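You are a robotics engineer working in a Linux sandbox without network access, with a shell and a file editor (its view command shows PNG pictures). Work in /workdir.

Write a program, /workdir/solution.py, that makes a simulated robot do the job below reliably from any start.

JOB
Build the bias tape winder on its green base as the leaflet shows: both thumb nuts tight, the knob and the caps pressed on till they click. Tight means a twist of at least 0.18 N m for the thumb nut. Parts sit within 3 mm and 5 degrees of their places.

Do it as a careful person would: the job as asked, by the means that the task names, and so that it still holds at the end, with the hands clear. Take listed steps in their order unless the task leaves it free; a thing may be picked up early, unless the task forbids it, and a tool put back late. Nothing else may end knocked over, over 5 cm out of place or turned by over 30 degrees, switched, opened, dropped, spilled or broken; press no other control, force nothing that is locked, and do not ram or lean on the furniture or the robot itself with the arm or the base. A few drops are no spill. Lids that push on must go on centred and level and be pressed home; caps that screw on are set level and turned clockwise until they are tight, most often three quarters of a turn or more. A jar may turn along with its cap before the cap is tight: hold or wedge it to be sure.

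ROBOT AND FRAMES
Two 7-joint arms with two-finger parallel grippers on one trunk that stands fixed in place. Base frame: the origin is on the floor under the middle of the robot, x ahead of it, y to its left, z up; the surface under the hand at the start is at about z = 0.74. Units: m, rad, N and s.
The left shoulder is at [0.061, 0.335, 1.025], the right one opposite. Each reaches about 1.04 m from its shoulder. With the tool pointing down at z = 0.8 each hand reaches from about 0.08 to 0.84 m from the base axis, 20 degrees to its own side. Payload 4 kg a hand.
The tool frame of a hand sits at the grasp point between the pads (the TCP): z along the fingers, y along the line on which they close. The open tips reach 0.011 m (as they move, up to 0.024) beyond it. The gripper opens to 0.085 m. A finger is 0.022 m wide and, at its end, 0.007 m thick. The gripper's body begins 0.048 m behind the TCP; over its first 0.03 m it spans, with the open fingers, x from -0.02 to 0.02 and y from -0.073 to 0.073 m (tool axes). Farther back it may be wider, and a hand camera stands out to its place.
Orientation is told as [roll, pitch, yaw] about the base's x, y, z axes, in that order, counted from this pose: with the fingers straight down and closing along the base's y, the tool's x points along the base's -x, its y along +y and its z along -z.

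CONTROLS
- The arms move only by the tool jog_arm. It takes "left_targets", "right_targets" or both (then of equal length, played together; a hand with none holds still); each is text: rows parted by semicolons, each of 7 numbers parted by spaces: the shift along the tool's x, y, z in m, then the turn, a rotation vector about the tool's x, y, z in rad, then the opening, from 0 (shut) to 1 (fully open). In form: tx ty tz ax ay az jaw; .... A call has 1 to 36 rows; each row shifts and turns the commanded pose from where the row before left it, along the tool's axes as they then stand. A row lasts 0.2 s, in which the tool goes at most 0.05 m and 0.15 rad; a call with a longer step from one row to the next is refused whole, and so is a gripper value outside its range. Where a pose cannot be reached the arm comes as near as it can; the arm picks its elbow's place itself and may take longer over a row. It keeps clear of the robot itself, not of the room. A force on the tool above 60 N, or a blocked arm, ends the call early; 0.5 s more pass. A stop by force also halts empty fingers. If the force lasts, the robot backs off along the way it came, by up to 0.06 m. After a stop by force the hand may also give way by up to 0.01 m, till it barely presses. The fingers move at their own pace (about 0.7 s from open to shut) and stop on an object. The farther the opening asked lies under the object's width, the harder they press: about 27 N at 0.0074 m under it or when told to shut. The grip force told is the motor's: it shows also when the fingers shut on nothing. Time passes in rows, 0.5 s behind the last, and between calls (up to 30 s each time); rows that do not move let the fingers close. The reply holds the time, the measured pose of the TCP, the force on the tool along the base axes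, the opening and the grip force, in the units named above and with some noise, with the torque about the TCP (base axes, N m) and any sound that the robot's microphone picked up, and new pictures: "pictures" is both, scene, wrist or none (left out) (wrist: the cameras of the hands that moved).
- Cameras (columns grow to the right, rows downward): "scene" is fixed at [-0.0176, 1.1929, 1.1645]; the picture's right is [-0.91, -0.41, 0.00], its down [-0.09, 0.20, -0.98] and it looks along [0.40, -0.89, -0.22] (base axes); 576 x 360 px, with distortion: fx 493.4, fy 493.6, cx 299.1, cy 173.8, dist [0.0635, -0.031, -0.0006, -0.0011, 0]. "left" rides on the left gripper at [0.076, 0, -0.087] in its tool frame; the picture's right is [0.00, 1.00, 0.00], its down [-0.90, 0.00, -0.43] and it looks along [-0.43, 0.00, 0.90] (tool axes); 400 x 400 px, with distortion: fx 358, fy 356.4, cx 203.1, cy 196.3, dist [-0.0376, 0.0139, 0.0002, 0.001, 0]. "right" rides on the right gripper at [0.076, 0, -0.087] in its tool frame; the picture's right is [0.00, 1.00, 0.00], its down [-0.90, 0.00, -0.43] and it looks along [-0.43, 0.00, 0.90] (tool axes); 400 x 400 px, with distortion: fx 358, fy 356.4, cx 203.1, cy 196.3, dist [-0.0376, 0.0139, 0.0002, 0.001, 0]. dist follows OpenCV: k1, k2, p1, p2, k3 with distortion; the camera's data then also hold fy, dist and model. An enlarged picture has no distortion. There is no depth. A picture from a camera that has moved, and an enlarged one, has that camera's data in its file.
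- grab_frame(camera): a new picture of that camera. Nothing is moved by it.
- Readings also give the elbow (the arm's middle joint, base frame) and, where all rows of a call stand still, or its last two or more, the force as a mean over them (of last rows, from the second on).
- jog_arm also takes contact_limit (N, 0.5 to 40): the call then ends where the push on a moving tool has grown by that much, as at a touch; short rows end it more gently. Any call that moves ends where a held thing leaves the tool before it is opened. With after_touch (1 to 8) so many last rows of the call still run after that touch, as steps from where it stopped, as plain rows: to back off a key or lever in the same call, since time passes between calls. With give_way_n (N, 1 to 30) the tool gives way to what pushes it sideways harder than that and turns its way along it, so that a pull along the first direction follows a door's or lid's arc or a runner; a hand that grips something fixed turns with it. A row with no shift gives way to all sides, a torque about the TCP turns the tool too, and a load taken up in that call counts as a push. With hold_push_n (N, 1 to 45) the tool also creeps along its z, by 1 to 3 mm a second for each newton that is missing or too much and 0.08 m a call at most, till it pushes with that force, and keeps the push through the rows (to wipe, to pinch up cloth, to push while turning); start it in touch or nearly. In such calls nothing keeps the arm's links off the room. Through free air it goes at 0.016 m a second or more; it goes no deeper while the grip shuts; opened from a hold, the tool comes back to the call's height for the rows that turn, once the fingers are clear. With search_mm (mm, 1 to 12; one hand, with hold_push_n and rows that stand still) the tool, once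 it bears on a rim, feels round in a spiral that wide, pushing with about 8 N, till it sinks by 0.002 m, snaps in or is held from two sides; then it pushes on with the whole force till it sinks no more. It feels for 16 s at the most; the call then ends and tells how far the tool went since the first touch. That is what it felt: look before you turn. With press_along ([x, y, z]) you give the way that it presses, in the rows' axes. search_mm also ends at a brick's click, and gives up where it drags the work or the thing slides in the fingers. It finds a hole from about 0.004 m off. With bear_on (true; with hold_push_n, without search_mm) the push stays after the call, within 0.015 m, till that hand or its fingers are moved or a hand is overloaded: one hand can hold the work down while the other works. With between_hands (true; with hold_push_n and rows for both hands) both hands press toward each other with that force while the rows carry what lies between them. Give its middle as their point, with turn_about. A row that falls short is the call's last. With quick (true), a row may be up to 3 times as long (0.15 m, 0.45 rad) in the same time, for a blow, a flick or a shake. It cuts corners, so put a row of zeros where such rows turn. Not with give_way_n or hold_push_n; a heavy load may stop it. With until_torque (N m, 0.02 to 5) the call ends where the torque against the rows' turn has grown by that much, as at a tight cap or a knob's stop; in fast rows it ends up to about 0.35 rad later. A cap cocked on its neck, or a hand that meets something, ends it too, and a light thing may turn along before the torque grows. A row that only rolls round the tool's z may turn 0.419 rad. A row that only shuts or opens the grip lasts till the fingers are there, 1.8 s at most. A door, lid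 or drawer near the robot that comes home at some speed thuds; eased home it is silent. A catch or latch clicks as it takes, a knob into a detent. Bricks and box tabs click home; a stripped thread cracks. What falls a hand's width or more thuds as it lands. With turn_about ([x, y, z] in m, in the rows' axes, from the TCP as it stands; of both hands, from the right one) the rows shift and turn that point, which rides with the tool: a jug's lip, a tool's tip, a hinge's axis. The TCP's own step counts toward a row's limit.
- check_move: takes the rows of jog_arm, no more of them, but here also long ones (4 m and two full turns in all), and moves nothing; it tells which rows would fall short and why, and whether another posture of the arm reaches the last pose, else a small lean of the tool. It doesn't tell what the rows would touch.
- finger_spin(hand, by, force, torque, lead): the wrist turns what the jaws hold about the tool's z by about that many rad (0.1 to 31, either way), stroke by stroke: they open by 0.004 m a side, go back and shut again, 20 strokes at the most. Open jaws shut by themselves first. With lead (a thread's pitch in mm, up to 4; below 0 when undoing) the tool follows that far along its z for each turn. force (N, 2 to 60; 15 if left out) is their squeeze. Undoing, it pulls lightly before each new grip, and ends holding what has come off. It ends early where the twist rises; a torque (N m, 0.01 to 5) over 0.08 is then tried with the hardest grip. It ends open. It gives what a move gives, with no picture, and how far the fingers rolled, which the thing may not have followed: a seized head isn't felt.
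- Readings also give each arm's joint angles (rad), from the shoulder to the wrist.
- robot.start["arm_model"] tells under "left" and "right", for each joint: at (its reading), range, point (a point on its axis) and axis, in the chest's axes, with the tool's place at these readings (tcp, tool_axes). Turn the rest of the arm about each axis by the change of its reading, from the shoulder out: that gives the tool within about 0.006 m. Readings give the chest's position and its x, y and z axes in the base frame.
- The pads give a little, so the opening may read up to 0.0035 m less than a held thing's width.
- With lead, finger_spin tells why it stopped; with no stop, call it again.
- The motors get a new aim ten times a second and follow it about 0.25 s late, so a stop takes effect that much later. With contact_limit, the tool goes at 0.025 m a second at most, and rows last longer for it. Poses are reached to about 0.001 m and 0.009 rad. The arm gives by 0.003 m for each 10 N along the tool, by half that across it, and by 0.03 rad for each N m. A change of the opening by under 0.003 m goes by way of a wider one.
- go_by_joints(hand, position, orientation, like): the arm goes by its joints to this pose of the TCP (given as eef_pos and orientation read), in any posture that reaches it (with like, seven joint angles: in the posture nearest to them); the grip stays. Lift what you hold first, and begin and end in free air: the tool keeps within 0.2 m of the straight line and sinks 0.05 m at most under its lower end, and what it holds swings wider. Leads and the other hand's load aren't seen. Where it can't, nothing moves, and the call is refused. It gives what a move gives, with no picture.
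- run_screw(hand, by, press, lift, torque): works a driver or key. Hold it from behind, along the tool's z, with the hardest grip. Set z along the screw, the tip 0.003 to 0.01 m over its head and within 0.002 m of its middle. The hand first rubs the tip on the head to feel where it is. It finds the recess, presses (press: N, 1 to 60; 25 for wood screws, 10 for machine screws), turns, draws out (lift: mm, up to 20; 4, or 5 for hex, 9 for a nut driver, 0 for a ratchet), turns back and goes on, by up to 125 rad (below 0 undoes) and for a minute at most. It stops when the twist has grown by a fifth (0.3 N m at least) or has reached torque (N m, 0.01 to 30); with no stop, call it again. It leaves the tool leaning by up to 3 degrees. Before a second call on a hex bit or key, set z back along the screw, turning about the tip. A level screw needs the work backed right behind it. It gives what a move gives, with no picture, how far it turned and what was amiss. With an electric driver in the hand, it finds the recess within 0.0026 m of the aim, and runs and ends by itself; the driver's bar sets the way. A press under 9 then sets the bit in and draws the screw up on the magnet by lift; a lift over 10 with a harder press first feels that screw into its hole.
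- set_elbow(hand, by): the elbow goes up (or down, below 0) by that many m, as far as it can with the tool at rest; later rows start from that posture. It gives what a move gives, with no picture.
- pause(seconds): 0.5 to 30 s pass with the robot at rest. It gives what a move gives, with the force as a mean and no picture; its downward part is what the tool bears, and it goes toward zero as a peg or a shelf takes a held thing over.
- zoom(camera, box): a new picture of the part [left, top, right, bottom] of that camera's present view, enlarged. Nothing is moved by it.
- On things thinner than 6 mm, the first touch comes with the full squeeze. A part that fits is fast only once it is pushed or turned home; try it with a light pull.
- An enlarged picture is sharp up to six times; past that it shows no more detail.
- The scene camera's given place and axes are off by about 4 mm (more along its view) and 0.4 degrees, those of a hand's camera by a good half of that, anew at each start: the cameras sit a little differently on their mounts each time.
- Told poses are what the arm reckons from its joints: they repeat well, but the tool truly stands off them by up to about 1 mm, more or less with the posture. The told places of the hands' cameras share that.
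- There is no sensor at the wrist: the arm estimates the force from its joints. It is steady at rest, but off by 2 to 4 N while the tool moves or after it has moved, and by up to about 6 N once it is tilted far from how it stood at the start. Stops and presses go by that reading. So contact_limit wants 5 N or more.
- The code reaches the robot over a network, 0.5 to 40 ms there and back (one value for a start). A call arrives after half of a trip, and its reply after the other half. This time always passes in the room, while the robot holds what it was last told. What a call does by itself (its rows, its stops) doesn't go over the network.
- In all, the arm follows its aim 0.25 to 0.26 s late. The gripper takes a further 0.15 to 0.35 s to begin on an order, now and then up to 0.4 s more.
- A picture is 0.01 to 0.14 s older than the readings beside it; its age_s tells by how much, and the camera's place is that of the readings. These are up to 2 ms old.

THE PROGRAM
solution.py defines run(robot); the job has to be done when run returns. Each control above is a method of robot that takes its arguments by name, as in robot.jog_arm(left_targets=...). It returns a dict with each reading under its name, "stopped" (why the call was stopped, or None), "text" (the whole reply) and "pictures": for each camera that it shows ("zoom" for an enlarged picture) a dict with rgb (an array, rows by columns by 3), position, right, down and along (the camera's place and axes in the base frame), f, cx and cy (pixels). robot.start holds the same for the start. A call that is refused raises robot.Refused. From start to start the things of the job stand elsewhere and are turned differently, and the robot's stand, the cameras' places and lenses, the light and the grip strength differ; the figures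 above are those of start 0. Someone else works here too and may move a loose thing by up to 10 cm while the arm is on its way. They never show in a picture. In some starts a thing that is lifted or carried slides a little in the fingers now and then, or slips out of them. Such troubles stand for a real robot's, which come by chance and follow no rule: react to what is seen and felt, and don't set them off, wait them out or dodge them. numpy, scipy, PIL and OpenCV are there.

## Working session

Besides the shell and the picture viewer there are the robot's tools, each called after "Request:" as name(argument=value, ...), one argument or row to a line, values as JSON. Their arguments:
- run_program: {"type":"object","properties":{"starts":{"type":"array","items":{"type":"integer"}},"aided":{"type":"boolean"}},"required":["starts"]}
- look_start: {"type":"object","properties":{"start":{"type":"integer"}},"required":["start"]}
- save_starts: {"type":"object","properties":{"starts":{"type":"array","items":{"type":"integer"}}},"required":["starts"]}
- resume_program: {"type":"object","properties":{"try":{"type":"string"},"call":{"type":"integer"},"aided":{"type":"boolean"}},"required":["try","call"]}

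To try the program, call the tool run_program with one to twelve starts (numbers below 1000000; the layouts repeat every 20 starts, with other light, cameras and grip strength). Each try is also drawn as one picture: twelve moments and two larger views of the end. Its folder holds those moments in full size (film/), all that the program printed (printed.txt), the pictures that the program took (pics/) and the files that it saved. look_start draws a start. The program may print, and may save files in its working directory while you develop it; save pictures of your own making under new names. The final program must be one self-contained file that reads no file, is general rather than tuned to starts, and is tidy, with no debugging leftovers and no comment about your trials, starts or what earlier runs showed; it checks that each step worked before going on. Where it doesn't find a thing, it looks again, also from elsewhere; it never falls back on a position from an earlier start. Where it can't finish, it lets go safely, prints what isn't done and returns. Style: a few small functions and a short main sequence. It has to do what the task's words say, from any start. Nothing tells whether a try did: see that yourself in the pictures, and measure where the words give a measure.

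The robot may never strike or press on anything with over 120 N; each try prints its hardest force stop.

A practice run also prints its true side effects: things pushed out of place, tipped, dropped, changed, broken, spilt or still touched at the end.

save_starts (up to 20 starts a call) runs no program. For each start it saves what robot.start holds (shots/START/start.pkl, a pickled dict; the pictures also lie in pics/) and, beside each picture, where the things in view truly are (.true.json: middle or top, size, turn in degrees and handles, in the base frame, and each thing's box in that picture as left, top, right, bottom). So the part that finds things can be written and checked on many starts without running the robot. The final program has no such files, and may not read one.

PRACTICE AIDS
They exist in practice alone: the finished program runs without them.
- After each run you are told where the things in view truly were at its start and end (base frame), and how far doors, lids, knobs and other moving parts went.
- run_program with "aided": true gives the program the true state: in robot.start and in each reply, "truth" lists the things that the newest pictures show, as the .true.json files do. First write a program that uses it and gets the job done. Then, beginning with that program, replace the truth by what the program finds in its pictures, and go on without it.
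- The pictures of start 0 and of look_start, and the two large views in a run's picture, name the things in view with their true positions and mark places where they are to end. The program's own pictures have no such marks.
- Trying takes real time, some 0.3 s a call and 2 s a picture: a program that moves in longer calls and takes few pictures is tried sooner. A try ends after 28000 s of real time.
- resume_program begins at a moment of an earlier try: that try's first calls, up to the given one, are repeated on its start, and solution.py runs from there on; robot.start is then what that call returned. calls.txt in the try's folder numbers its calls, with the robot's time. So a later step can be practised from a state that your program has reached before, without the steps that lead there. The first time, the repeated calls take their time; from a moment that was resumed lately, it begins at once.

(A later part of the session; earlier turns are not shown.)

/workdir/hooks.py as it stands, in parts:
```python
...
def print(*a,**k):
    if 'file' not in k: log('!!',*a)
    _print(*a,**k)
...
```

Request:
run_program(
  starts=[112,113,114,115,116,117,118,119,120,121,122,125],
)

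```text
start 112: the program ran to its end; ended at 952 s after 420 calls; force stops 0; side effects: none; picture: runs/028_start112/film.png
truly, at the start (base frame, m): thrust collar middle [0.586, 0.396, 0.745], turned 1.0 degrees; thrust collar middle [0.679, 0.35, 0.745], turned 98.0 degrees; thrust collar middle [0.4, 0.275, 0.745], turned -142.0 degrees; large gear middle [0.596, 0.299, 0.762], turned -93.0 degrees; idler gear middle [0.399, 0.145, 0.751], turned 31.0 degrees; small gear middle [0.689, 0.432, 0.762], turned -2.0 degrees; bridge pillar middle [0.706, 0.225, 0.756], turned -31.0 degrees; bridge pillar middle [0.704, 0.097, 0.756], turned 165.0 degrees; bridge plate middle [0.652, 0.06, 0.744], turned -90.0 degrees; crank arm middle [0.588, 0.097, 0.756], turned 112.0 degrees; lower reel flange middle [0.553, -0.195, 0.748], turned 177.0 degrees; reel core middle [0.554, -0.348, 0.752], turned 143.0 degrees; upper reel flange middle [0.702, -0.2, 0.748], turned 27.0 degrees; guide roller middle [0.712, -0.006, 0.756], turned -145.0 degrees; thumb nut middle [0.393, 0.022, 0.748], turned -128.0 degrees; thumb nut middle [0.396, 0.327, 0.748], turned -52.0 degrees
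truly, at the end (base frame, m): thrust collar middle [0.517, 0.057, 0.759], turned 4.0 degrees; thrust collar middle [0.517, 0.133, 0.759], turned 64.0 degrees; thrust collar middle [0.517, 0.005, 0.759], turned -159.0 degrees; large gear middle [0.517, 0.133, 0.786], turned -90.0 degrees; idler gear middle [0.517, 0.057, 0.775], turned 24.0 degrees; small gear middle [0.517, 0.005, 0.786], turned -90.0 degrees; bridge pillar middle [0.517, 0.208, 0.77], turned -33.0 degrees; bridge pillar middle [0.517, -0.077, 0.77], turned 72.0 degrees; bridge plate middle [0.517, 0.066, 0.791], turned -90.0 degrees; crank arm middle [0.517, 0.114, 0.813], turned -90.0 degrees; lower reel flange middle [0.517, 0.005, 0.805], turned -179.0 degrees; upper reel flange middle [0.517, 0.005, 0.834], turned 56.0 degrees; thumb nut middle [0.517, 0.208, 0.803], turned -149.0 degrees; thumb nut middle [0.517, -0.077, 0.803], turned -123.0 degrees; crank knob middle [0.516, 0.088, 0.827], turned 60.0 degrees; axle cap middle [0.517, 0.005, 0.852], turned 31.0 degrees
the winder is built

start 113: the program ran to its end; ended at 1012 s after 433 calls; force stops 0; side effects: none; picture: runs/028_start113/film.png
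truly, at the start (base frame, m): thrust collar middle [0.725, 0.267, 0.745], turned -108.0 degrees; thrust collar middle [0.527, 0.221, 0.745], turned 51.0 degrees; thrust collar middle [0.388, 0.328, 0.745], turned -9.0 degrees; large gear middle [0.42, 0.206, 0.762], turned -105.0 degrees; idler gear middle [0.503, 0.314, 0.751], turned -90.0 degrees; small gear middle [0.418, 0.399, 0.762], turned 66.0 degrees; bridge pillar middle [0.657, 0.264, 0.756], turned -133.0 degrees; bridge pillar middle [0.643, 0.182, 0.756], turned 81.0 degrees; bridge plate middle [0.648, -0.026, 0.744], turned 75.0 degrees; crank arm middle [0.399, -0.048, 0.756], turned -179.0 degrees; lower reel flange middle [0.381, -0.35, 0.748], turned -103.0 degrees; reel core middle [0.51, -0.386, 0.752], turned 139.0 degrees; upper reel flange middle [0.646, -0.277, 0.748], turned -90.0 degrees; guide roller middle [0.573, -0.221, 0.756], turned -59.0 degrees; thumb nut middle [0.39, 0.033, 0.748], turned -96.0 degrees; thumb nut middle [0.378, -0.231, 0.748], turned -143.0 degrees
truly, at the end (base frame, m): thrust collar middle [0.517, 0.006, 0.759], turned -150.0 degrees; thrust collar middle [0.517, 0.083, 0.759], turned 35.0 degrees; thrust collar middle [0.517, -0.045, 0.759], turned -63.0 degrees; large gear middle [0.517, 0.083, 0.787], turned -90.0 degrees; idler gear middle [0.517, 0.007, 0.775], turned -123.0 degrees; small gear middle [0.517, -0.045, 0.786], turned 1.0 degrees; bridge pillar middle [0.517, 0.158, 0.77], turned -151.0 degrees; bridge pillar middle [0.517, -0.127, 0.77], turned 48.0 degrees; bridge plate middle [0.517, 0.016, 0.791], turned -90.0 degrees; crank arm middle [0.517, 0.064, 0.813], turned -90.0 degrees; lower reel flange middle [0.517, -0.045, 0.805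], turned -88.0 degrees; reel core middle [0.518, -0.045, 0.813], turned -180.0 degrees; upper reel flange middle [0.517, -0.045, 0.834], turned -61.0 degrees; guide roller middle [0.473, -0.092, 0.81], turned -44.0 degrees; thumb nut middle [0.517, 0.158, 0.803], turned -121.0 degrees; thumb nut middle [0.517, -0.127, 0.803], turned -154.0 degrees
the winder is built

start 114: the program ran to its end; ended at 1200 s after 545 calls; force stops 0; side effects: none; picture: runs/028_start114/film.png
truly, at the start (base frame, m): thrust collar middle [0.463, 0.232, 0.745], turned -38.0 degrees; thrust collar middle [0.456, -0.102, 0.745], turned 126.0 degrees; thrust collar middle [0.402, -0.072, 0.745], turned 95.0 degrees; large gear middle [0.585, 0.24, 0.762], turned -117.0 degrees; idler gear middle [0.724, 0.274, 0.751], turned -33.0 degrees; small gear middle [0.432, 0.365, 0.762], turned 103.0 degrees; bridge pillar middle [0.743, 0.113, 0.756], turned -41.0 degrees; bridge pillar middle [0.402, 0.036, 0.756], turned -105.0 degrees; bridge plate middle [0.687, -0.121, 0.744], turned -92.0 degrees; crank arm middle [0.446, 0.099, 0.756], turned -86.0 degrees; lower reel flange middle [0.481, -0.254, 0.748], turned -177.0 degrees; reel core middle [0.477, -0.419, 0.752], turned 18.0 degrees; upper reel flange middle [0.719, -0.388, 0.748], turned 25.0 degrees; guide roller middle [0.562, -0.257, 0.756], turned -69.0 degrees; thumb nut middle [0.728, 0.159, 0.748], turned 5.0 degrees; thumb nut middle [0.492, 0.372, 0.748], turned -112.0 degrees
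truly, at the end (base frame, m): thrust collar middle [0.567, -0.095, 0.759], turned -59.0 degrees; thrust collar middle [0.567, -0.043, 0.759], turned 136.0 degrees; thrust collar middle [0.567, 0.033, 0.759], turned 95.0 degrees; large gear middle [0.567, 0.033, 0.786], turned -180.0 degrees; idler gear middle [0.567, -0.043, 0.775], turned -58.0 degrees; small gear middle [0.567, -0.095, 0.786], turned 90.0 degrees; bridge pillar middle [0.567, -0.177, 0.77], turned -38.0 degrees; bridge pillar middle [0.567, 0.108, 0.77], turned -104.0 degrees; bridge plate middle [0.559, -0.028, 0.836], turned -94.0 degrees; crank arm middle [0.446, 0.099, 0.756], turned -86.0 degrees; lower reel flange middle [0.481, -0.254, 0.748], turned -177.0 degrees; reel core middle [0.477, -0.419, 0.752], turned 18.0 degrees; upper reel flange middle [0.719, -0.388, 0.748], turned 25.0 degrees; guide roller middle [0.562, -0.257, 0.756], turned -69.0 degrees; thumb nut middle [0.728, 0.159, 0.748], turned 5.0 degrees; thumb nut middle [0.492, 0.372, 0.748], turned -112.0 degrees
the thrust collar is not where it was; looking for it
the bridge plate does not show in its place; looking for it
a part has slipped out of the left hand; looking for it
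a part has slipped out of the right hand; looking for it
giving up: a bridge plate is not to be found
not done: bridge plate, thumb nut, thumb nut, guide roller, crank arm, lower reel flange, knob, reel core, upper reel flange, cap, cap

start 115: the program ran to its end; ended at 1062 s after 459 calls; force stops 0; side effects: none; picture: runs/028_start115/film.png
truly, at the start (base frame, m): thrust collar middle [0.368, -0.012, 0.745], turned 93.0 degrees; thrust collar middle [0.434, 0.406, 0.745], turned -165.0 degrees; thrust collar middle [0.515, 0.42, 0.745], turned 129.0 degrees; large gear middle [0.425, 0.29, 0.762], turned -118.0 degrees; idler gear middle [0.551, 0.313, 0.751], turned 169.0 degrees; small gear middle [0.353, 0.091, 0.762], turned -66.0 degrees; bridge pillar middle [0.556, -0.004, 0.756], turned -119.0 degrees; bridge pillar middle [0.627, 0.32, 0.756], turned -34.0 degrees; bridge plate middle [0.619, 0.051, 0.744], turned -94.0 degrees; crank arm middle [0.471, -0.212, 0.756], turned 153.0 degrees; lower reel flange middle [0.351, -0.197, 0.748], turned -125.0 degrees; reel core middle [0.434, -0.332, 0.752], turned 12.0 degrees; upper reel flange middle [0.627, -0.187, 0.748], turned -93.0 degrees; guide roller middle [0.361, -0.343, 0.756], turned -142.0 degrees; thumb nut middle [0.307, 0.178, 0.748], turned 178.0 degrees; thumb nut middle [0.553, 0.223, 0.748], turned 76.0 degrees
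truly, at the end (base frame, m): large gear middle [0.467, 0.083, 0.787], turned -179.0 degrees; idler gear middle [0.467, 0.006, 0.775], turned 122.0 degrees; small gear middle [0.467, -0.045, 0.786], turned -87.0 degrees; bridge pillar middle [0.467, -0.127, 0.77], turned 160.0 degrees; bridge pillar middle [0.467, 0.158, 0.77], turned -56.0 degrees; bridge plate middle [0.468, 0.015, 0.791], turned -90.0 degrees; crank arm middle [0.467, 0.064, 0.813], turned -89.0 degrees; lower reel flange middle [0.468, -0.046, 0.805], turned -88.0 degrees; reel core middle [0.467, -0.046, 0.813], turned 50.0 degrees; upper reel flange middle [0.467, -0.045, 0.834], turned -79.0 degrees; guide roller middle [0.423, -0.092, 0.81], turned -68.0 degrees; thumb nut middle [0.467, 0.158, 0.803], turned 137.0 degrees; thumb nut middle [0.467, -0.127, 0.803], turned 25.0 degrees; crank knob middle [0.467, 0.038, 0.827], turned 94.0 degrees; axle cap middle [0.467, -0.045, 0.851], turned 107.0 degrees; axle cap middle [0.467, 0.083, 0.819], turned -49.0 degrees
the bridge plate does not show in its place; looking for it
the winder is built

start 116: the program ran to its end; ended at 1017 s after 448 calls; force stops 0; side effects: none; picture: runs/028_start116/film.png
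truly, at the start (base frame, m): thrust collar middle [0.748, 0.376, 0.745], turned 124.0 degrees; thrust collar middle [0.744, 0.49, 0.745], turned -65.0 degrees; thrust collar middle [0.599, 0.331, 0.745], turned -27.0 degrees; large gear middle [0.553, 0.428, 0.762], turned -94.0 degrees; idler gear middle [0.828, 0.424, 0.751], turned 34.0 degrees; small gear middle [0.494, 0.336, 0.762], turned 92.0 degrees; bridge pillar middle [0.46, 0.476, 0.756], turned 17.0 degrees; bridge pillar middle [0.445, 0.526, 0.756], turned 172.0 degrees; bridge plate middle [0.711, 0.175, 0.744], turned -75.0 degrees; crank arm middle [0.415, 0.333, 0.756], turned -74.0 degrees; lower reel flange middle [0.469, -0.172, 0.748], turned 136.0 degrees; reel core middle [0.437, 0.047, 0.752], turned 84.0 degrees; upper reel flange middle [0.723, -0.102, 0.748], turned -90.0 degrees; guide roller middle [0.537, -0.303, 0.756], turned 61.0 degrees; thumb nut middle [0.45, 0.246, 0.748], turned 112.0 degrees; thumb nut middle [0.429, 0.113, 0.748], turned -158.0 degrees
truly, at the end (base frame, m): thrust collar middle [0.567, 0.055, 0.759], turned 87.0 degrees; thrust collar middle [0.567, 0.107, 0.759], turned -111.0 degrees; thrust collar middle [0.567, 0.183, 0.759], turned -46.0 degrees; large gear middle [0.567, 0.183, 0.786], turned -90.0 degrees; idler gear middle [0.567, 0.107, 0.775], turned -41.0 degrees; small gear middle [0.567, 0.055, 0.786], turned 90.0 degrees; bridge pillar middle [0.567, 0.258, 0.77], turned -14.0 degrees; bridge pillar middle [0.567, -0.027, 0.77], turned 95.0 degrees; bridge plate middle [0.567, 0.115, 0.791], turned -90.0 degrees; crank arm middle [0.567, 0.163, 0.813], turned -90.0 degrees; lower reel flange middle [0.567, 0.055, 0.805], turned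 -180.0 degrees; reel core middle [0.567, 0.055, 0.813], turned 87.0 degrees; upper reel flange middle [0.567, 0.055, 0.834], turned -70.0 degrees; guide roller middle [0.523, 0.008, 0.81], turned 78.0 degrees; thumb nut middle [0.567, 0.258, 0.803], turned 101.0 degrees; thumb nut middle [0.567, -0.027, 0.803], turned -108.0 degrees
the thrust collar does not show in its place; looking for it
the winder is built

start 117: the program ran to its end; ended at 1065 s after 472 calls; force stops 0; side effects: none; picture: runs/028_start117/film.png
truly, at the start (base frame, m): thrust collar middle [0.348, 0.288, 0.745], turned -135.0 degrees; thrust collar middle [0.536, 0.169, 0.745], turned 130.0 degrees; thrust collar middle [0.585, 0.221, 0.745], turned -154.0 degrees; large gear middle [0.45, 0.26, 0.762], turned -80.0 degrees; idler gear middle [0.682, 0.26, 0.751], turned -150.0 degrees; small gear middle [0.545, 0.296, 0.762], turned 10.0 degrees; bridge pillar middle [0.658, 0.08, 0.756], turned -89.0 degrees; bridge pillar middle [0.711, 0.391, 0.756], turned 68.0 degrees; bridge plate middle [0.585, -0.04, 0.744], turned -98.0 degrees; crank arm middle [0.345, 0.014, 0.756], turned 101.0 degrees; lower reel flange middle [0.347, -0.334, 0.748], turned -107.0 degrees; reel core middle [0.678, -0.342, 0.752], turned 71.0 degrees; upper reel flange middle [0.548, -0.297, 0.748], turned 0.0 degrees; guide roller middle [0.351, -0.163, 0.756], turned -27.0 degrees; thumb nut middle [0.315, 0.119, 0.748], turned 122.0 degrees; thumb nut middle [0.319, 0.184, 0.748], turned 91.0 degrees
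truly, at the end (base frame, m): thrust collar middle [0.467, -0.095, 0.759], turned 155.0 degrees; thrust collar middle [0.467, -0.043, 0.759], turned 116.0 degrees; thrust collar middle [0.467, 0.033, 0.759], turned -171.0 degrees; large gear middle [0.467, 0.033, 0.787], turned -89.0 degrees; idler gear middle [0.467, -0.043, 0.775], turned 172.0 degrees; small gear middle [0.467, -0.095, 0.786], turned 1.0 degrees; bridge pillar middle [0.467, -0.177, 0.77], turned -98.0 degrees; bridge plate middle [0.467, -0.034, 0.791], turned -90.0 degrees; crank arm middle [0.468, 0.015, 0.813], turned -89.0 degrees; lower reel flange middle [0.467, -0.095, 0.805], turned -89.0 degrees; reel core middle [0.468, -0.096, 0.813], turned 99.0 degrees; upper reel flange middle [0.467, -0.095, 0.834], turned 29.0 degrees; guide roller middle [0.423, -0.142, 0.81], turned -11.0 degrees; thumb nut middle [0.467, 0.108, 0.803], turned 91.0 degrees; thumb nut middle [0.467, -0.177, 0.803], turned 11.0 degrees; crank knob middle [0.468, -0.012, 0.827], turned 130.0 degrees
the fingers missed the thrust collar; looking for it
the winder is built

start 118: the program ran to its end; ended at 1100 s after 483 calls; force stops 0; side effects: none; picture: runs/028_start118/film.png
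truly, at the start (base frame, m): thrust collar middle [0.366, -0.072, 0.745], turned 162.0 degrees; thrust collar middle [0.475, 0.227, 0.745], turned -42.0 degrees; thrust collar middle [0.346, 0.194, 0.745], turned 74.0 degrees; large gear middle [0.511, 0.14, 0.762], turned 169.0 degrees; idler gear middle [0.698, 0.18, 0.751], turned 28.0 degrees; small gear middle [0.421, 0.248, 0.762], turned 77.0 degrees; bridge pillar middle [0.613, 0.175, 0.756], turned -45.0 degrees; bridge pillar middle [0.548, 0.308, 0.756], turned 168.0 degrees; bridge plate middle [0.636, -0.126, 0.744], turned -83.0 degrees; crank arm middle [0.332, -0.306, 0.756], turned 121.0 degrees; lower reel flange middle [0.394, -0.508, 0.748], turned 53.0 degrees; reel core middle [0.429, -0.298, 0.752], turned 167.0 degrees; upper reel flange middle [0.561, -0.407, 0.748], turned -35.0 degrees; guide roller middle [0.656, -0.513, 0.756], turned 49.0 degrees; thumb nut middle [0.413, 0.075, 0.748], turned 36.0 degrees; thumb nut middle [0.428, -0.075, 0.748], turned 161.0 degrees
truly, at the end (base frame, m): thrust collar middle [0.517, -0.093, 0.759], turned 142.0 degrees; thrust collar middle [0.517, -0.145, 0.759], turned -71.0 degrees; thrust collar middle [0.517, -0.017, 0.759], turned 45.0 degrees; large gear middle [0.517, -0.017, 0.787], turned 180.0 degrees; idler gear middle [0.517, -0.093, 0.775], turned 9.0 degrees; small gear middle [0.517, -0.145, 0.786], turned -2.0 degrees; bridge pillar middle [0.517, 0.058, 0.77], turned -61.0 degrees; bridge pillar middle [0.517, -0.227, 0.77], turned 80.0 degrees; bridge plate middle [0.517, -0.085, 0.791], turned -90.0 degrees; crank arm middle [0.517, -0.036, 0.813], turned -90.0 degrees; lower reel flange middle [0.517, -0.145, 0.805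], turned 88.0 degrees; reel core middle [0.518, -0.144, 0.813], turned 179.0 degrees; upper reel flange middle [0.517, -0.145, 0.834], turned -6.0 degrees; guide roller middle [0.473, -0.192, 0.81], turned -22.0 degrees; thumb nut middle [0.517, 0.058, 0.803], turned 36.0 degrees; thumb nut middle [0.517, -0.227, 0.803], turned 129.0 degrees
the thrust collar is not where it was; looking for it
the fingers met something at the guide roller; looking for it
the winder is built

start 119: the program ran to its end; ended at 1281 s after 555 calls; force stops 0; side effects: none; picture: runs/028_start119/film.png
truly, at the start (base frame, m): thrust collar middle [0.725, 0.227, 0.745], turned 176.0 degrees; thrust collar middle [0.497, 0.185, 0.745], turned 103.0 degrees; thrust collar middle [0.378, 0.367, 0.745], turned -53.0 degrees; large gear middle [0.411, 0.211, 0.762], turned 90.0 degrees; idler gear middle [0.306, 0.28, 0.751], turned 94.0 degrees; small gear middle [0.615, 0.273, 0.762], turned 93.0 degrees; bridge pillar middle [0.372, 0.065, 0.756], turned 64.0 degrees; bridge pillar middle [0.53, 0.267, 0.756], turned 119.0 degrees; bridge plate middle [0.601, 0.015, 0.744], turned -110.0 degrees; crank arm middle [0.353, -0.004, 0.756], turned -139.0 degrees; lower reel flange middle [0.423, -0.287, 0.748], turned -78.0 degrees; reel core middle [0.383, -0.421, 0.752], turned 32.0 degrees; upper reel flange middle [0.626, -0.32, 0.748], turned -100.0 degrees; guide roller middle [0.331, -0.107, 0.756], turned 38.0 degrees; thumb nut middle [0.503, 0.321, 0.748], turned -101.0 degrees; thumb nut middle [0.315, 0.146, 0.748], turned 64.0 degrees
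truly, at the end (base frame, m): thrust collar middle [0.467, -0.043, 0.759], turned 146.0 degrees; thrust collar middle [0.467, 0.033, 0.759], turned 88.0 degrees; thrust collar middle [0.467, -0.095, 0.759], turned 51.0 degrees; large gear middle [0.467, 0.033, 0.787], turned 91.0 degrees; idler gear middle [0.467, -0.043, 0.775], turned 57.0 degrees; small gear middle [0.467, -0.095, 0.786], turned 90.0 degrees; bridge pillar middle [0.467, -0.177, 0.77], turned -15.0 degrees; bridge pillar middle [0.467, 0.108, 0.77], turned 104.0 degrees; bridge plate middle [0.467, -0.035, 0.791], turned -90.0 degrees; crank arm middle [0.467, 0.013, 0.813], turned -89.0 degrees; lower reel flange middle [0.468, -0.095, 0.805], turned -89.0 degrees; reel core middle [0.468, -0.095, 0.813], turned 77.0 degrees; upper reel flange middle [0.467, -0.095, 0.834], turned -62.0 degrees; guide roller middle [0.423, -0.142, 0.81], turned 22.0 degrees; thumb nut middle [0.467, 0.108, 0.803], turned -157.0 degrees; thumb nut middle [0.467, -0.177, 0.803], turned -22.0 degrees
the fingers missed the thrust collar; looking for it
a part has slipped out of the left hand; looking for it
the winder is built

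start 120: the program ran to its end; ended at 1207 s after 530 calls; force stops 0; side effects: none; picture: runs/028_start120/film.png
truly, at the start (base frame, m): thrust collar middle [0.398, 0.368, 0.745], turned -70.0 degrees; thrust collar middle [0.737, 0.205, 0.745], turned -124.0 degrees; thrust collar middle [0.36, 0.06, 0.745], turned -48.0 degrees; large gear middle [0.463, 0.217, 0.762], turned 104.0 degrees; idler gear middle [0.637, 0.156, 0.751], turned 45.0 degrees; small gear middle [0.337, 0.358, 0.762], turned -146.0 degrees; bridge pillar middle [0.343, 0.264, 0.756], turned 44.0 degrees; bridge pillar middle [0.549, 0.171, 0.756], turned -128.0 degrees; bridge plate middle [0.613, -0.08, 0.744], turned 61.0 degrees; crank arm middle [0.353, -0.031, 0.756], turned 52.0 degrees; lower reel flange middle [0.663, -0.414, 0.748], turned -167.0 degrees; reel core middle [0.611, -0.294, 0.752], turned -103.0 degrees; upper reel flange middle [0.463, -0.312, 0.748], turned 12.0 degrees; guide roller middle [0.379, -0.307, 0.756], turned 17.0 degrees; thumb nut middle [0.322, 0.131, 0.748], turned -155.0 degrees; thumb nut middle [0.336, -0.149, 0.748], turned 147.0 degrees
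truly, at the end (base frame, m): thrust collar middle [0.467, -0.043, 0.759], turned -117.0 degrees; thrust collar middle [0.467, -0.095, 0.759], turned -158.0 degrees; thrust collar middle [0.467, 0.033, 0.759], turned -65.0 degrees; large gear middle [0.467, 0.033, 0.787], turned 90.0 degrees; idler gear middle [0.467, -0.043, 0.775], turned 24.0 degrees; small gear middle [0.467, -0.095, 0.786], turned 94.0 degrees; bridge pillar middle [0.467, -0.177, 0.77], turned -17.0 degrees; bridge pillar middle [0.467, 0.108, 0.77], turned -136.0 degrees; bridge plate middle [0.467, -0.035, 0.791], turned -90.0 degrees; crank arm middle [0.467, 0.014, 0.813], turned -89.0 degrees; lower reel flange middle [0.467, -0.095, 0.805], turned -86.0 degrees; reel core middle [0.467, -0.095, 0.813], turned -76.0 degrees; upper reel flange middle [0.467, -0.095, 0.834], turned 42.0 degrees; guide roller middle [0.423, -0.142, 0.81], turned 44.0 degrees; thumb nut middle [0.467, 0.108, 0.803], turned 162.0 degrees; crank knob middle [0.468, -0.012, 0.827], turned 105.0 degrees
a part has slipped out of the right hand; looking for it
the bridge plate does not show in its place; looking for it
the bridge plate does not show in its place; looking for it
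the winder is built

start 121: the program ran to its end; ended at 1075 s after 465 calls; force stops 0; side effects: none; picture: runs/028_start121/film.png
truly, at the start (base frame, m): thrust collar middle [0.571, 0.299, 0.745], turned 136.0 degrees; thrust collar middle [0.532, 0.356, 0.745], turned -104.0 degrees; thrust collar middle [0.511, 0.309, 0.745], turned -58.0 degrees; large gear middle [0.414, 0.181, 0.762], turned 73.0 degrees; idler gear middle [0.564, 0.182, 0.751], turned -3.0 degrees; small gear middle [0.311, 0.221, 0.762], turned 8.0 degrees; bridge pillar middle [0.398, 0.31, 0.756], turned -42.0 degrees; bridge pillar middle [0.647, 0.132, 0.756], turned 133.0 degrees; bridge plate middle [0.605, -0.059, 0.744], turned -90.0 degrees; crank arm middle [0.347, -0.076, 0.756], turned 157.0 degrees; lower reel flange middle [0.375, -0.28, 0.748], turned 24.0 degrees; reel core middle [0.535, -0.349, 0.752], turned -11.0 degrees; upper reel flange middle [0.643, -0.42, 0.748], turned 153.0 degrees; guide roller middle [0.584, -0.325, 0.756], turned -178.0 degrees; thumb nut middle [0.325, 0.03, 0.748], turned -131.0 degrees; thumb nut middle [0.543, 0.101, 0.748], turned -77.0 degrees
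truly, at the end (base frame, m): thrust collar middle [0.467, 0.033, 0.759], turned 111.0 degrees; thrust collar middle [0.467, -0.095, 0.759], turned -175.0 degrees; thrust collar middle [0.467, -0.043, 0.759], turned -90.0 degrees; large gear middle [0.467, 0.033, 0.787], turned 91.0 degrees; idler gear middle [0.467, -0.043, 0.775], turned -24.0 degrees; small gear middle [0.467, -0.095, 0.786], turned 0.0 degrees; bridge pillar middle [0.467, -0.177, 0.77], turned -83.0 degrees; bridge pillar middle [0.467, 0.108, 0.77], turned 134.0 degrees; bridge plate middle [0.467, -0.034, 0.791], turned -90.0 degrees; crank arm middle [0.467, 0.014, 0.813], turned -89.0 degrees; lower reel flange middle [0.468, -0.095, 0.805], turned 90.0 degrees; reel core middle [0.468, -0.096, 0.813], turned 22.0 degrees; upper reel flange middle [0.467, -0.095, 0.834], turned -162.0 degrees; guide roller middle [0.423, -0.142, 0.81], turned 167.0 degrees; thumb nut middle [0.467, -0.177, 0.803], turned 157.0 degrees; thumb nut middle [0.467, 0.108, 0.803], turned -100.0 degrees
the large gear is not where it was; looking for it
the winder is built

start 122: the program ran to its end; ended at 1199 s after 534 calls; force stops 0; side effects: none; picture: runs/028_start122/film.png
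truly, at the start (base frame, m): thrust collar middle [0.4, 0.09, 0.745], turned 52.0 degrees; thrust collar middle [0.478, 0.33, 0.745], turned -95.0 degrees; thrust collar middle [0.406, 0.453, 0.745], turned -145.0 degrees; large gear middle [0.613, 0.286, 0.762], turned -160.0 degrees; idler gear middle [0.827, 0.445, 0.751], turned 113.0 degrees; small gear middle [0.448, 0.396, 0.762], turned 11.0 degrees; bridge pillar middle [0.598, 0.43, 0.756], turned 59.0 degrees; bridge pillar middle [0.581, 0.366, 0.756], turned 87.0 degrees; bridge plate middle [0.709, 0.121, 0.744], turned -91.0 degrees; crank arm middle [0.403, 0.249, 0.756], turned 1.0 degrees; lower reel flange middle [0.401, -0.273, 0.748], turned -121.0 degrees; reel core middle [0.539, -0.326, 0.752], turned -95.0 degrees; upper reel flange middle [0.727, -0.193, 0.748], turned -1.0 degrees; guide roller middle [0.632, -0.3, 0.756], turned 52.0 degrees; thumb nut middle [0.447, -0.037, 0.748], turned 83.0 degrees; thumb nut middle [0.521, -0.18, 0.748], turned -165.0 degrees
truly, at the end (base frame, m): thrust collar middle [0.567, 0.133, 0.759], turned 63.0 degrees; thrust collar middle [0.567, 0.057, 0.759], turned -99.0 degrees; thrust collar middle [0.567, 0.005, 0.759], turned 176.0 degrees; large gear middle [0.567, 0.133, 0.787], turned 178.0 degrees; idler gear middle [0.567, 0.057, 0.793], turned -6.0 degrees; small gear middle [0.448, 0.396, 0.762], turned 11.0 degrees; bridge pillar middle [0.598, 0.43, 0.756], turned 59.0 degrees; bridge pillar middle [0.581, 0.366, 0.756], turned 87.0 degrees; bridge plate middle [0.67, 0.108, 0.744], turned -75.0 degrees; crank arm middle [0.403, 0.249, 0.756], turned 1.0 degrees; lower reel flange middle [0.401, -0.273, 0.748], turned -121.0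 degrees; thumb nut middle [0.447, -0.037, 0.748], turned 83.0 degrees; axle cap middle [0.464, 0.04, 0.748], turned 17.0 degrees; red tape gun middle [0.591, 0.631, 0.769], turned 10.0 degrees
the idler gear does not sit in the fingers as it should; putting it back
the idler gear does not sit in the fingers as it should; putting it back
the idler gear does not go on; putting it back
the idler gear does not show in its place; looking for it
the idler gear does not show in its place; looking for it
the idler gear does not show in its place; looking for it
the idler gear does not show in its place; looking for it
the idler gear does not show in its place; looking for it
the idler gear does not show in its place; looking for it
the idler gear does not show in its place; looking for it
the idler gear does not show in its place; looking for it
the idler gear does not show in its place; looking for it
giving up: the idler gear could not be mounted
not done: idler gear, small gear, bridge pillar, bridge pillar, bridge plate, thumb nut, thumb nut, guide roller, crank arm, lower reel flange, knob, reel core, upper reel flange, cap, cap

start 125: the program ran to its end; ended at 1006 s after 442 calls; force stops 0; side effects: none; picture: runs/028_start125/film.png
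truly, at the start (base frame, m): thrust collar middle [0.26, 0.012, 0.745], turned 104.0 degrees; thrust collar middle [0.231, 0.128, 0.745], turned 88.0 degrees; thrust collar middle [0.276, -0.064, 0.745], turned 85.0 degrees; large gear middle [0.367, 0.143, 0.762], turned -105.0 degrees; idler gear middle [0.51, 0.155, 0.751], turned -138.0 degrees; small gear middle [0.626, 0.22, 0.762], turned 161.0 degrees; bridge pillar middle [0.286, 0.104, 0.756], turned 86.0 degrees; bridge pillar middle [0.398, 0.303, 0.756], turned -156.0 degrees; bridge plate middle [0.608, -0.035, 0.744], turned -89.0 degrees; crank arm middle [0.259, -0.144, 0.756], turned -80.0 degrees; lower reel flange middle [0.476, -0.493, 0.748], turned 150.0 degrees; reel core middle [0.465, -0.327, 0.752], turned 162.0 degrees; upper reel flange middle [0.338, -0.336, 0.748], turned 180.0 degrees; guide roller middle [0.31, -0.192, 0.756], turned 25.0 degrees; thumb nut middle [0.332, -0.054, 0.748], turned -98.0 degrees; thumb nut middle [0.518, -0.062, 0.748], turned 151.0 degrees
truly, at the end (base frame, m): large gear middle [0.417, -0.017, 0.786], turned -90.0 degrees; idler gear middle [0.417, -0.093, 0.775], turned -171.0 degrees; small gear middle [0.417, -0.145, 0.786], turned 88.0 degrees; bridge pillar middle [0.417, 0.058, 0.77], turned 75.0 degrees; bridge pillar middle [0.417, -0.227, 0.77], turned 146.0 degrees; bridge plate middle [0.417, -0.084, 0.791], turned -90.0 degrees; crank arm middle [0.417, -0.036, 0.813], turned -90.0 degrees; lower reel flange middle [0.416, -0.145, 0.805], turned 179.0 degrees; reel core middle [0.417, -0.145, 0.813], turned 180.0 degrees; upper reel flange middle [0.417, -0.145, 0.834], turned -106.0 degrees; guide roller middle [0.373, -0.192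, 0.81], turned 70.0 degrees; thumb nut middle [0.417, 0.058, 0.803], turned -122.0 degrees; thumb nut middle [0.417, -0.227, 0.803], turned -172.0 degrees; crank knob middle [0.417, -0.062, 0.827], turned -44.0 degrees; axle cap middle [0.417, -0.017, 0.82], turned -90.0 degrees; axle cap middle [0.417, -0.145, 0.851], turned 164.0 degrees
the winder is built
```

```bash
cd /workdir; cat > stats.py <<'E'
import glob,re,collections,sys
st=collections.defaultdict(list)
for r in sorted(glob.glob(f'runs/{sys.argv[1]}_start*')):
    t=open(r+'/trace.txt').read()
    print(r[5:],dict(collections.Counter(re.findall(r'heard: (\w+)',t))),'spin',t.count('torque asked'),'/',t.count('> finger_spin'),re.findall(r'about [\d.]+ N m',t),'DETOUR',t.count('DETOUR'),'DRAG',t.count('DRAG'))
    for sec in t.split('=====')[1:]:
        st[sec.split('real')[0].strip()].append((sec.count('check_hold'),[float(x) for x in re.findall(r'sunk short (\S+)',sec)]))
for k,v in st.items(): print(k,''.join(str(min(a,9)) for a,b in v),[round(max(b,default=0)) for a,b in v])
E
python stats.py 028
```

```text
028_start112 {'snap': 3} spin 2 / 2 [] DETOUR 0 DRAG 0
028_start113 {'snap': 3} spin 2 / 2 [] DETOUR 0 DRAG 0
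028_start114 {} spin 0 / 0 [] DETOUR 0 DRAG 0
028_start115 {'snap': 3} spin 2 / 2 [] DETOUR 0 DRAG 0
028_start116 {'snap': 3} spin 2 / 2 [] DETOUR 0 DRAG 0
028_start117 {'snap': 3} spin 2 / 2 [] DETOUR 0 DRAG 0
028_start118 {'snap': 3} spin 2 / 2 [] DETOUR 0 DRAG 0
028_start119 {'snap': 3} spin 2 / 2 [] DETOUR 2 DRAG 0
028_start120 {'snap': 3} spin 2 / 2 [] DETOUR 0 DRAG 0
028_start121 {'snap': 3} spin 2 / 2 [] DETOUR 0 DRAG 0
028_start122 {} spin 0 / 0 [] DETOUR 0 DRAG 0
028_start125 {'snap': 3} spin 2 / 2 [] DETOUR 0 DRAG 0
0 thrust collar 111111111111 [1, 0, 1, 1, 1, 0, 0, 0, 0, 1, 0, 1]
1 thrust collar 111111111111 [2, 2, 1, 1, 1, 0, 1, 0, 2, 2, 0, 0]
2 thrust collar 111111111111 [-1, -1, -1, -1, -1, 0, -2, 1, 1, 0, -2, -1]
3 large gear 111111111111 [1, 1, 1, 1, 1, 1, 1, 1, 1, 2, 0, 1]
4 idler gear 111111111191 [0, 0, 1, 1, 1, 1, 1, 0, 0, 1, 40, 1]
5 small gear 11111111111 [0, 0, 0, 0, 1, 1, 0, 0, 1, 1, 1]
6 bridge pillar 11111111111 [0, 0, 1, 0, 1, 1, 1, 0, 3, 2, 1]
7 bridge pillar 11111121111 [1, 1, 0, 1, 1, 3, 53, 1, 1, 2, 1]
8 bridge plate 22242222622 [10, 1, 13, 10, 1, 1, 1, 1, 11, 1, 1]
9 thumb nut 1111111111 [9, 8, 8, 8, 9, 7, 8, 9, 8, 9]
10 thumb nut 1111111111 [7, 7, 8, 8, 9, 7, 7, 7, 8, 7]
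11 guide roller 1111111111 [-1, 0, 0, 0, 0, 1, -1, 0, 0, 0]
12 crank arm 1111111111 [1, 0, 0, 0, 0, 1, 1, 0, 1, 1]
13 lower reel flange 1111111111 [1, 0, 0, 0, 1, 0, 0, 0, 0, 0]
14 knob 1111311111 [0, 0, 0, 0, 19, 1, 1, 0, 0, 0]
15 reel core 1111111111 [1, 1, 1, 1, 1, 1, 1, 1, 2, 1]
16 upper reel flange 1111111111 [1, 1, 1, 1, 2, 1, 1, 1, 2, 1]
17 cap 1111111111 [0, 0, 1, 0, 1, 0, 0, 0, 0, 0]
18 cap 1111111111 [1, 0, 1, 0, 2, 0, 0, 1, 1, 0]
```

```bash
cd /workdir && sed -n '/===== 8 /,$p' runs/028_start114/trace.txt | cut -c1-200; echo; sed -n '/===== 4 /,$p' runs/028_start122/trace.txt | cut -c1-175 | grep -v "> jog_arm {'contact" | head -75
```

```text
 197  429.2 ===== 8 bridge plate real 889
 197  429.2   state
 197  429.2   plan right 0.35 leans [0. 0.] drop 0 at [ 687.3 -120.9  740.    -0.     0.   -92.3] to [ 0.  0. 33.  0.  0.  0.]
 203  443.2   fit 47 inspect r agr 0.87 d [-0.6 -0.   0.   0.  -0.  -0.1]
 207  451.5   fit 48 check_hold r agr 0.70 d [ 0.1 -0.2  1.3  0.   0.5 -0.1]
 209  457.8   sunk short 0.18 F [-1.1, -0.6, -2.5] gap 38.10 28.80
 210  457.8   fit 49 check_hold r agr 0.64 d [-0.2 -0.   0.1  0.  -0.   0. ]
 212  462.8   > jog_arm {'contact_limit': 9} z 822.5 F [-2.6, 0.3, -2.0] T [0.08, -0.38, 0.04] gap 38.10 29.00 stopped in row 11 (right hand): CONTACT
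 213  464.3   > jog_arm {'contact_limit': 9} z 822.5 F [-0.5, 0.1, -2.6] T [0.02, -0.16, -0.06] gap 38.10 29.00 stopped in row 5 (right hand): CONTACT
 213  464.3   sunk short 12.71 F [-0.5, 0.1, -2.6] gap 38.10 29.00
 216  466.9   fit 50 inspect r agr 0.67 d [ 0.1  0.3  0.2 -0.   0.1 -0.5]
 216  466.9 !! the bridge plate does not show in its place; looking for it
 230  488.8   locate 51 bridge plate from [568. -35. 801.] at [568. -35. 803.] tilt 4 agr [0.76 0.75 0.72]
 230  488.8   state
 230  488.8   plan left 0.33 leans [0.08 0.  ] drop 0 at [568.3 -35.2 799.3  -1.5   4.1 -90.7] to [ 0.  0. 33.  0.  0.  0.]
 236  511.9   fit 54 inspect l agr 0.77 d [ 0.4 -0.4 -0.   0.   0.   0.2]
 239  518.4   > jog_arm {} z 899.1 F [0.2, 0.2, -1.0] T [0.1, -0.05, 0.21] gap 27.80 0.10 stopped in row 5 (left hand): the held thing left the tool; the commanded pose is now the measured one
 239  518.4 !! a part has slipped out of the left hand; looking for it
 254  542.7   locate 55 bridge plate from [569. -35. 778.] at [565. -35. 804.] tilt 10 agr [0.72 0.68 0.79]
 254  542.7   state
 254  542.7   plan right 0.11 leans [0.17 0.  ] drop 0 at [565.7 -34.9 800.1   8.7  -3.8 -90.7] to [ 0.  0. 33.  0.  0.  0.]
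 258  556.3   fit 58 inspect r agr 0.75 d [-0.1 -0.2  0.  -0.  -0.  -0.1]
 261  562.8   > jog_arm {} z 905.7 F [-0.7, -1.1, -1.1] T [0.06, -0.17, -0.01] gap 28.50 0.10 stopped in row 7 (right hand): the held thing left the tool; the commanded pose is now the measured one
 261  562.8 !! a part has slipped out of the right hand; looking for it
 274  583.6   locate 59 bridge plate from [572. -34. 782.] at [578. -41. 811.] tilt 20 agr [0.07 0.12 0.07]
 289  619.0   locate 63 bridge plate from [ 764. -250.  744.] at [ 798. -239.  778.] tilt 2 agr [0.08 0.09 0.09]
 301  644.7   locate 66 bridge plate from [ 375. -251.  744.] at [ 355. -246.  764.] tilt 2 agr [0.04 0.05 0.04]
 320  686.7   locate 70 bridge plate from [553. -34. 798.] at [555. -24. 817.] tilt 12 agr [0.26 0.24 0.07]
 334  720.6   locate 73 bridge plate from [412. 240. 744.] at [385. 232. 770.] tilt 3 agr [0.05 0.04 0.05]
 351  756.8   locate 77 bridge plate from [ 537. -111.  744.] at [ 524. -123.  756.] tilt 6 agr [0.06 0.11 0.16]
 363  787.6   locate 80 bridge plate from [ 799. -301.  744.] at [ 815. -290.  754.] tilt 6 agr [0.07 0.07 0.08]
 375  813.5   locate 83 bridge plate from [547. -80. 798.] at [544. -88. 827.] tilt 16 agr [0.06 0.23 0.08]
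 402  878.1   locate 89 bridge plate from [978. 286. 744.] at [1003.  289.  762.] tilt 8 agr [0.15 0.06 0.16]
 414  902.3   locate 92 bridge plate from [570. 231. 744.] at [553. 229. 775.] tilt 6 agr [0.08 0.04 0.06]
 431  942.6   locate 96 bridge plate from [ 565. -296.  744.] at [ 532. -293.  741.] tilt 6 agr [0.04 0.04 0.04]
 453  997.7   locate 101 bridge plate from [ 800. -472.  744.] at [ 776. -466.  732.] tilt 5 agr [0.07 0.03 0.07]
 475 1044.8   locate 106 bridge plate from [ 649. -472.  744.] at [ 648. -473.  755.] tilt 5 agr [0.06 0.02 0.03]
 492 1080.4   locate 110 bridge plate from [953. 415. 744.] at [944. 419. 788.] tilt 10 agr [0.08 0.07 0.1 ]
 509 1118.2   locate 114 bridge plate from [ 554. -487.  744.] at [ 556. -491.  772.] tilt 7 agr [0.03 0.03 0.03]
 514 1139.1   > go_by_joints {'hand': 'left'} z 990.1 F [-0.8, 3.2, -0.7] T [-0.5, -0.24, 0.38] gap 85.10 0.10 
 541 1192.6 !! giving up: a bridge plate is not to be found
 541 1192.6 !! not done: bridge plate, thumb nut, thumb nut, guide roller, crank arm, lower reel flange, knob, reel core, upper reel flange, cap, cap

 102  236.3 ===== 4 idler gear real 524
 102  236.3   state
 106  242.7   fit 25 inspect l agr 0.64 d [ 0.4  0.  -0.   0.   0.   0. ]
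 106  242.7   plan left 1.79 leans [0.4 0.4] drop 0 at [825.9 444.8 740.    0.   -0.    7. ] to [ 8.1  0.  10.   0.   0.  24.7]
 110  252.2   fit 26 inspect l agr 0.70 d [ 0.1 -0.2  0.1 -0.  -0.   0. ]
 114  264.4   fit 27 check_hold l agr 0.27 d [-2.  -0.3  0.3  0.   4.8 -1.4]
 114  264.4 !! the idler gear does not sit in the fingers as it should; putting it back
 115  272.5   sunk short -2.36 F [0.0, -1.3, 15.4] gap 23.50 39.30
 129  295.3   locate 28 idler gear from [826. 444. 751.] at [819. 439. 751.] tilt 0 agr [0.73 0.74 0.69]
 129  295.3   state
 133  313.5   fit 31 inspect l agr 0.59 d [-0.1 -0.1  0.  -0.  -0.  -0.1]
 133  313.5   plan left 1.78 leans [0.4 0.4] drop 0 at [818.6 438.9 740.4  -0.   -0.   97.3] to [  8.1   0.   10.    0.    0.  123. ]
 137  323.2   fit 32 inspect l agr 0.68 d [-0.1 -0.1 -0.  -0.  -0.   0. ]
 141  335.6   fit 33 check_hold l agr 0.25 d [-3.7 -0.7  2.2 -0.   7.  -0.1]
 141  335.6 !! the idler gear does not sit in the fingers as it should; putting it back
 142  343.6   sunk short -2.19 F [0.2, -0.4, 4.9] gap 23.10 35.30
 156  365.4   locate 34 idler gear from [819. 439. 751.] at [814. 439. 752.] tilt 0 agr [0.73 0.69 0.72]
 156  365.4   state
 160  381.1   fit 37 inspect l agr 0.62 d [ 0.5 -0.1  0.   0.  -0.  -0.2]
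 160  381.1   plan left 1.78 leans [0.4 0.4] drop 0 at [814.  438.7 741.   -0.   -0.  136.5] to [  8.1   0.   10.    0.    0.  157.2]
 164  389.6   fit 38 inspect l agr 0.72 d [-0.2 -0.2 -0.1 -0.  -0.   0. ]
 168  401.5   fit 39 check_hold l agr 0.54 d [ 0.7  0.5 -2.2  0.   0.6 -1.4]
 171  406.9   sunk short 38.54 F [1.5, 0.3, 1.4] gap 23.50 37.00
 173  408.6   fit 40 check_hold l agr 0.59 d [-0.6 -0.   1.7  0.  -0.4 -0.1]
 175  412.3   sunk short 40.11 F [-0.3, 0.2, 1.9] gap 23.50 36.60
 177  414.0   fit 41 check_hold l agr 0.58 d [ 0.2 -0.  -0.   0.  -0.6 -0. ]
 179  417.6   sunk short 39.90 F [1.1, 0.4, 2.0] gap 23.50 36.90
 181  419.3   fit 42 check_hold l agr 0.59 d [ 0.2 -0.1 -0.1  0.  -0.6 -0. ]
 183  423.1   sunk short 40.02 F [0.1, -0.2, 1.4] gap 23.50 36.60
 185  424.8   fit 43 check_hold l agr 0.59 d [ 0.2 -0.   0.2  0.  -0.6  0.1]
 187  428.9   sunk short 39.96 F [0.4, 0.5, 1.2] gap 23.50 36.90
 189  430.6   fit 44 check_hold l agr 0.61 d [ 0.3 -0.1  0.1  0.  -1.1 -0. ]
 191  434.6   sunk short 39.58 F [-0.2, -0.2, 1.2] gap 23.50 36.90
 193  436.3   fit 45 check_hold l agr 0.60 d [ 0.2 -0.   0.3  0.  -0.5 -0.1]
 195  440.1   sunk short 39.99 F [0.6, 0.0, 0.7] gap 23.50 36.60
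 197  441.8   fit 46 check_hold l agr 0.63 d [ 0.3 -0.  -0.4  0.  -0.4 -0. ]
 199  445.7   sunk short 39.21 F [0.9, -0.5, 1.7] gap 23.50 36.40
 200  447.4 !! the idler gear does not go on; putting it back
 202  457.1   sunk short 1.24 F [0.2, 0.1, 1.7] gap 23.50 36.60
 216  478.5   locate 47 idler gear from [814. 439. 752.] at [815. 439. 752.] tilt 0 agr [0.73 0.73 0.69]
 216  478.5   state
 220  492.7   fit 50 inspect l agr 0.53 d [-0.1 -0.   0.  -0.   0.  -0.6]
 220  492.7   plan left 1.78 leans [0.4 0.4] drop 0 at [814.6 439.4 740.5  -0.    0.   68.3] to [  8.1   0.   10.    0.    0.  109.4]
 224  502.2   fit 51 inspect l agr 0.74 d [-0.1 -0.1 -0.1 -0.  -0.   0. ]
 228  514.0   fit 52 check_hold l agr 0.63 d [ 0.2  0.1 -0.6  0.  -0.3 -0. ]
 230  517.8   sunk short 39.41 F [1.9, -0.2, 1.4] gap 24.10 38.40
 232  519.5   fit 53 check_hold l agr 0.64 d [-0.1  0.   0.5  0.  -0.6  0. ]
 234  523.4   sunk short 39.65 F [1.5, 0.2, 0.7] gap 24.10 38.70
 236  525.1   fit 54 check_hold l agr 0.62 d [ 0.1 -0.   0.2  0.  -0.7  0. ]
 238  529.1   sunk short 39.52 F [0.9, -0.4, 0.2] gap 24.10 38.40
 240  530.8   fit 55 check_hold l agr 0.63 d [ 0.2 -0.  -0.   0.  -0.4 -0. ]
 242  534.9   sunk short 39.38 F [0.6, -0.4, 0.8] gap 24.10 38.70
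 244  536.6   fit 56 check_hold l agr 0.63 d [ 0.1  0.   0.5  0.  -1.2  0.1]
 246  540.9   sunk short 39.20 F [0.7, -0.9, 1.0] gap 24.10 38.00
 248  542.6   fit 57 check_hold l agr 0.62 d [ 0.3 -0.1  0.   0.  -0.7 -0.1]
 251  547.9   sunk short 38.24 F [0.7, -1.3, -0.8] gap 24.10 38.10
 253  549.6   fit 58 check_hold l agr 0.69 d [ 0.2  0.   0.1  0.  -0.6  0. ]
 256  556.9   sunk short 19.24 F [2.9, -4.1, 0.7] gap 24.10 38.10
 259  559.7   fit 59 inspect l agr 0.71 d [-0.2 -0.3  0.7  0.1  0.1 -0.3]
 259  559.7 !! the idler gear does not show in its place; looking for it
 273  581.0   locate 60 idler gear from [565.  57. 795.] at [566.  57. 794.] tilt 3 agr [0.62 0.65 0.66]
 273  581.0   state
 277  602.3   fit 63 inspect l agr 0.48 d [ 0.1  0.  -0.   0.  -0.   0.2]
 277  602.3   plan left 0.26 leans [0.05 0.  ] drop 0 at [566.3  56.9 783.1  -3.1   0.6 117.1] to [   8.1    0.    10.     0.     0.  -136.9]
 281  612.1   fit 64 inspect l agr 0.66 d [ 0.1  0.1  0.   0.  -0.   0. ]
 285  619.6   fit 65 check_hold l agr 0.63 d [ 0.1  0.2 -0.3  0.   0.2 -0.1]
 288  626.7   sunk short 18.71 F [1.4, -0.1, 1.7] gap 24.10 39.10
 291  629.5   fit 66 inspect l agr 0.55 d [-0.1 -0.   0.8 -0.2 -0.   0.7]
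 291  629.5 !! the idler gear does not show in its place; looking for it
 305  649.5   locate 67 idler gear from [566.  56. 794.] at [566.  56. 794.] tilt 3 agr [0.64 0.63 0.66]
 305  649.5   state
 309  672.6   fit 70 inspect l agr 0.47 d [ 0.1  0.1 -0.   0.  -0.  -0.1]
 309  672.6   plan left 0.28 leans [0.05 0.  ] drop 0 at [566.2  56.6 783.1  -3.1   0.5 117. ] to [  8.1   0.   10.    0.    0.  174.1]
 313  681.7   fit 71 inspect l agr 0.62 d [-0.1 -0.3 -0.   0.   0.  -0.1]
 317  690.1   fit 72 check_hold l agr 0.62 d [ 0.1  0.3 -0.6  0.  -0.5 -0.3]
```

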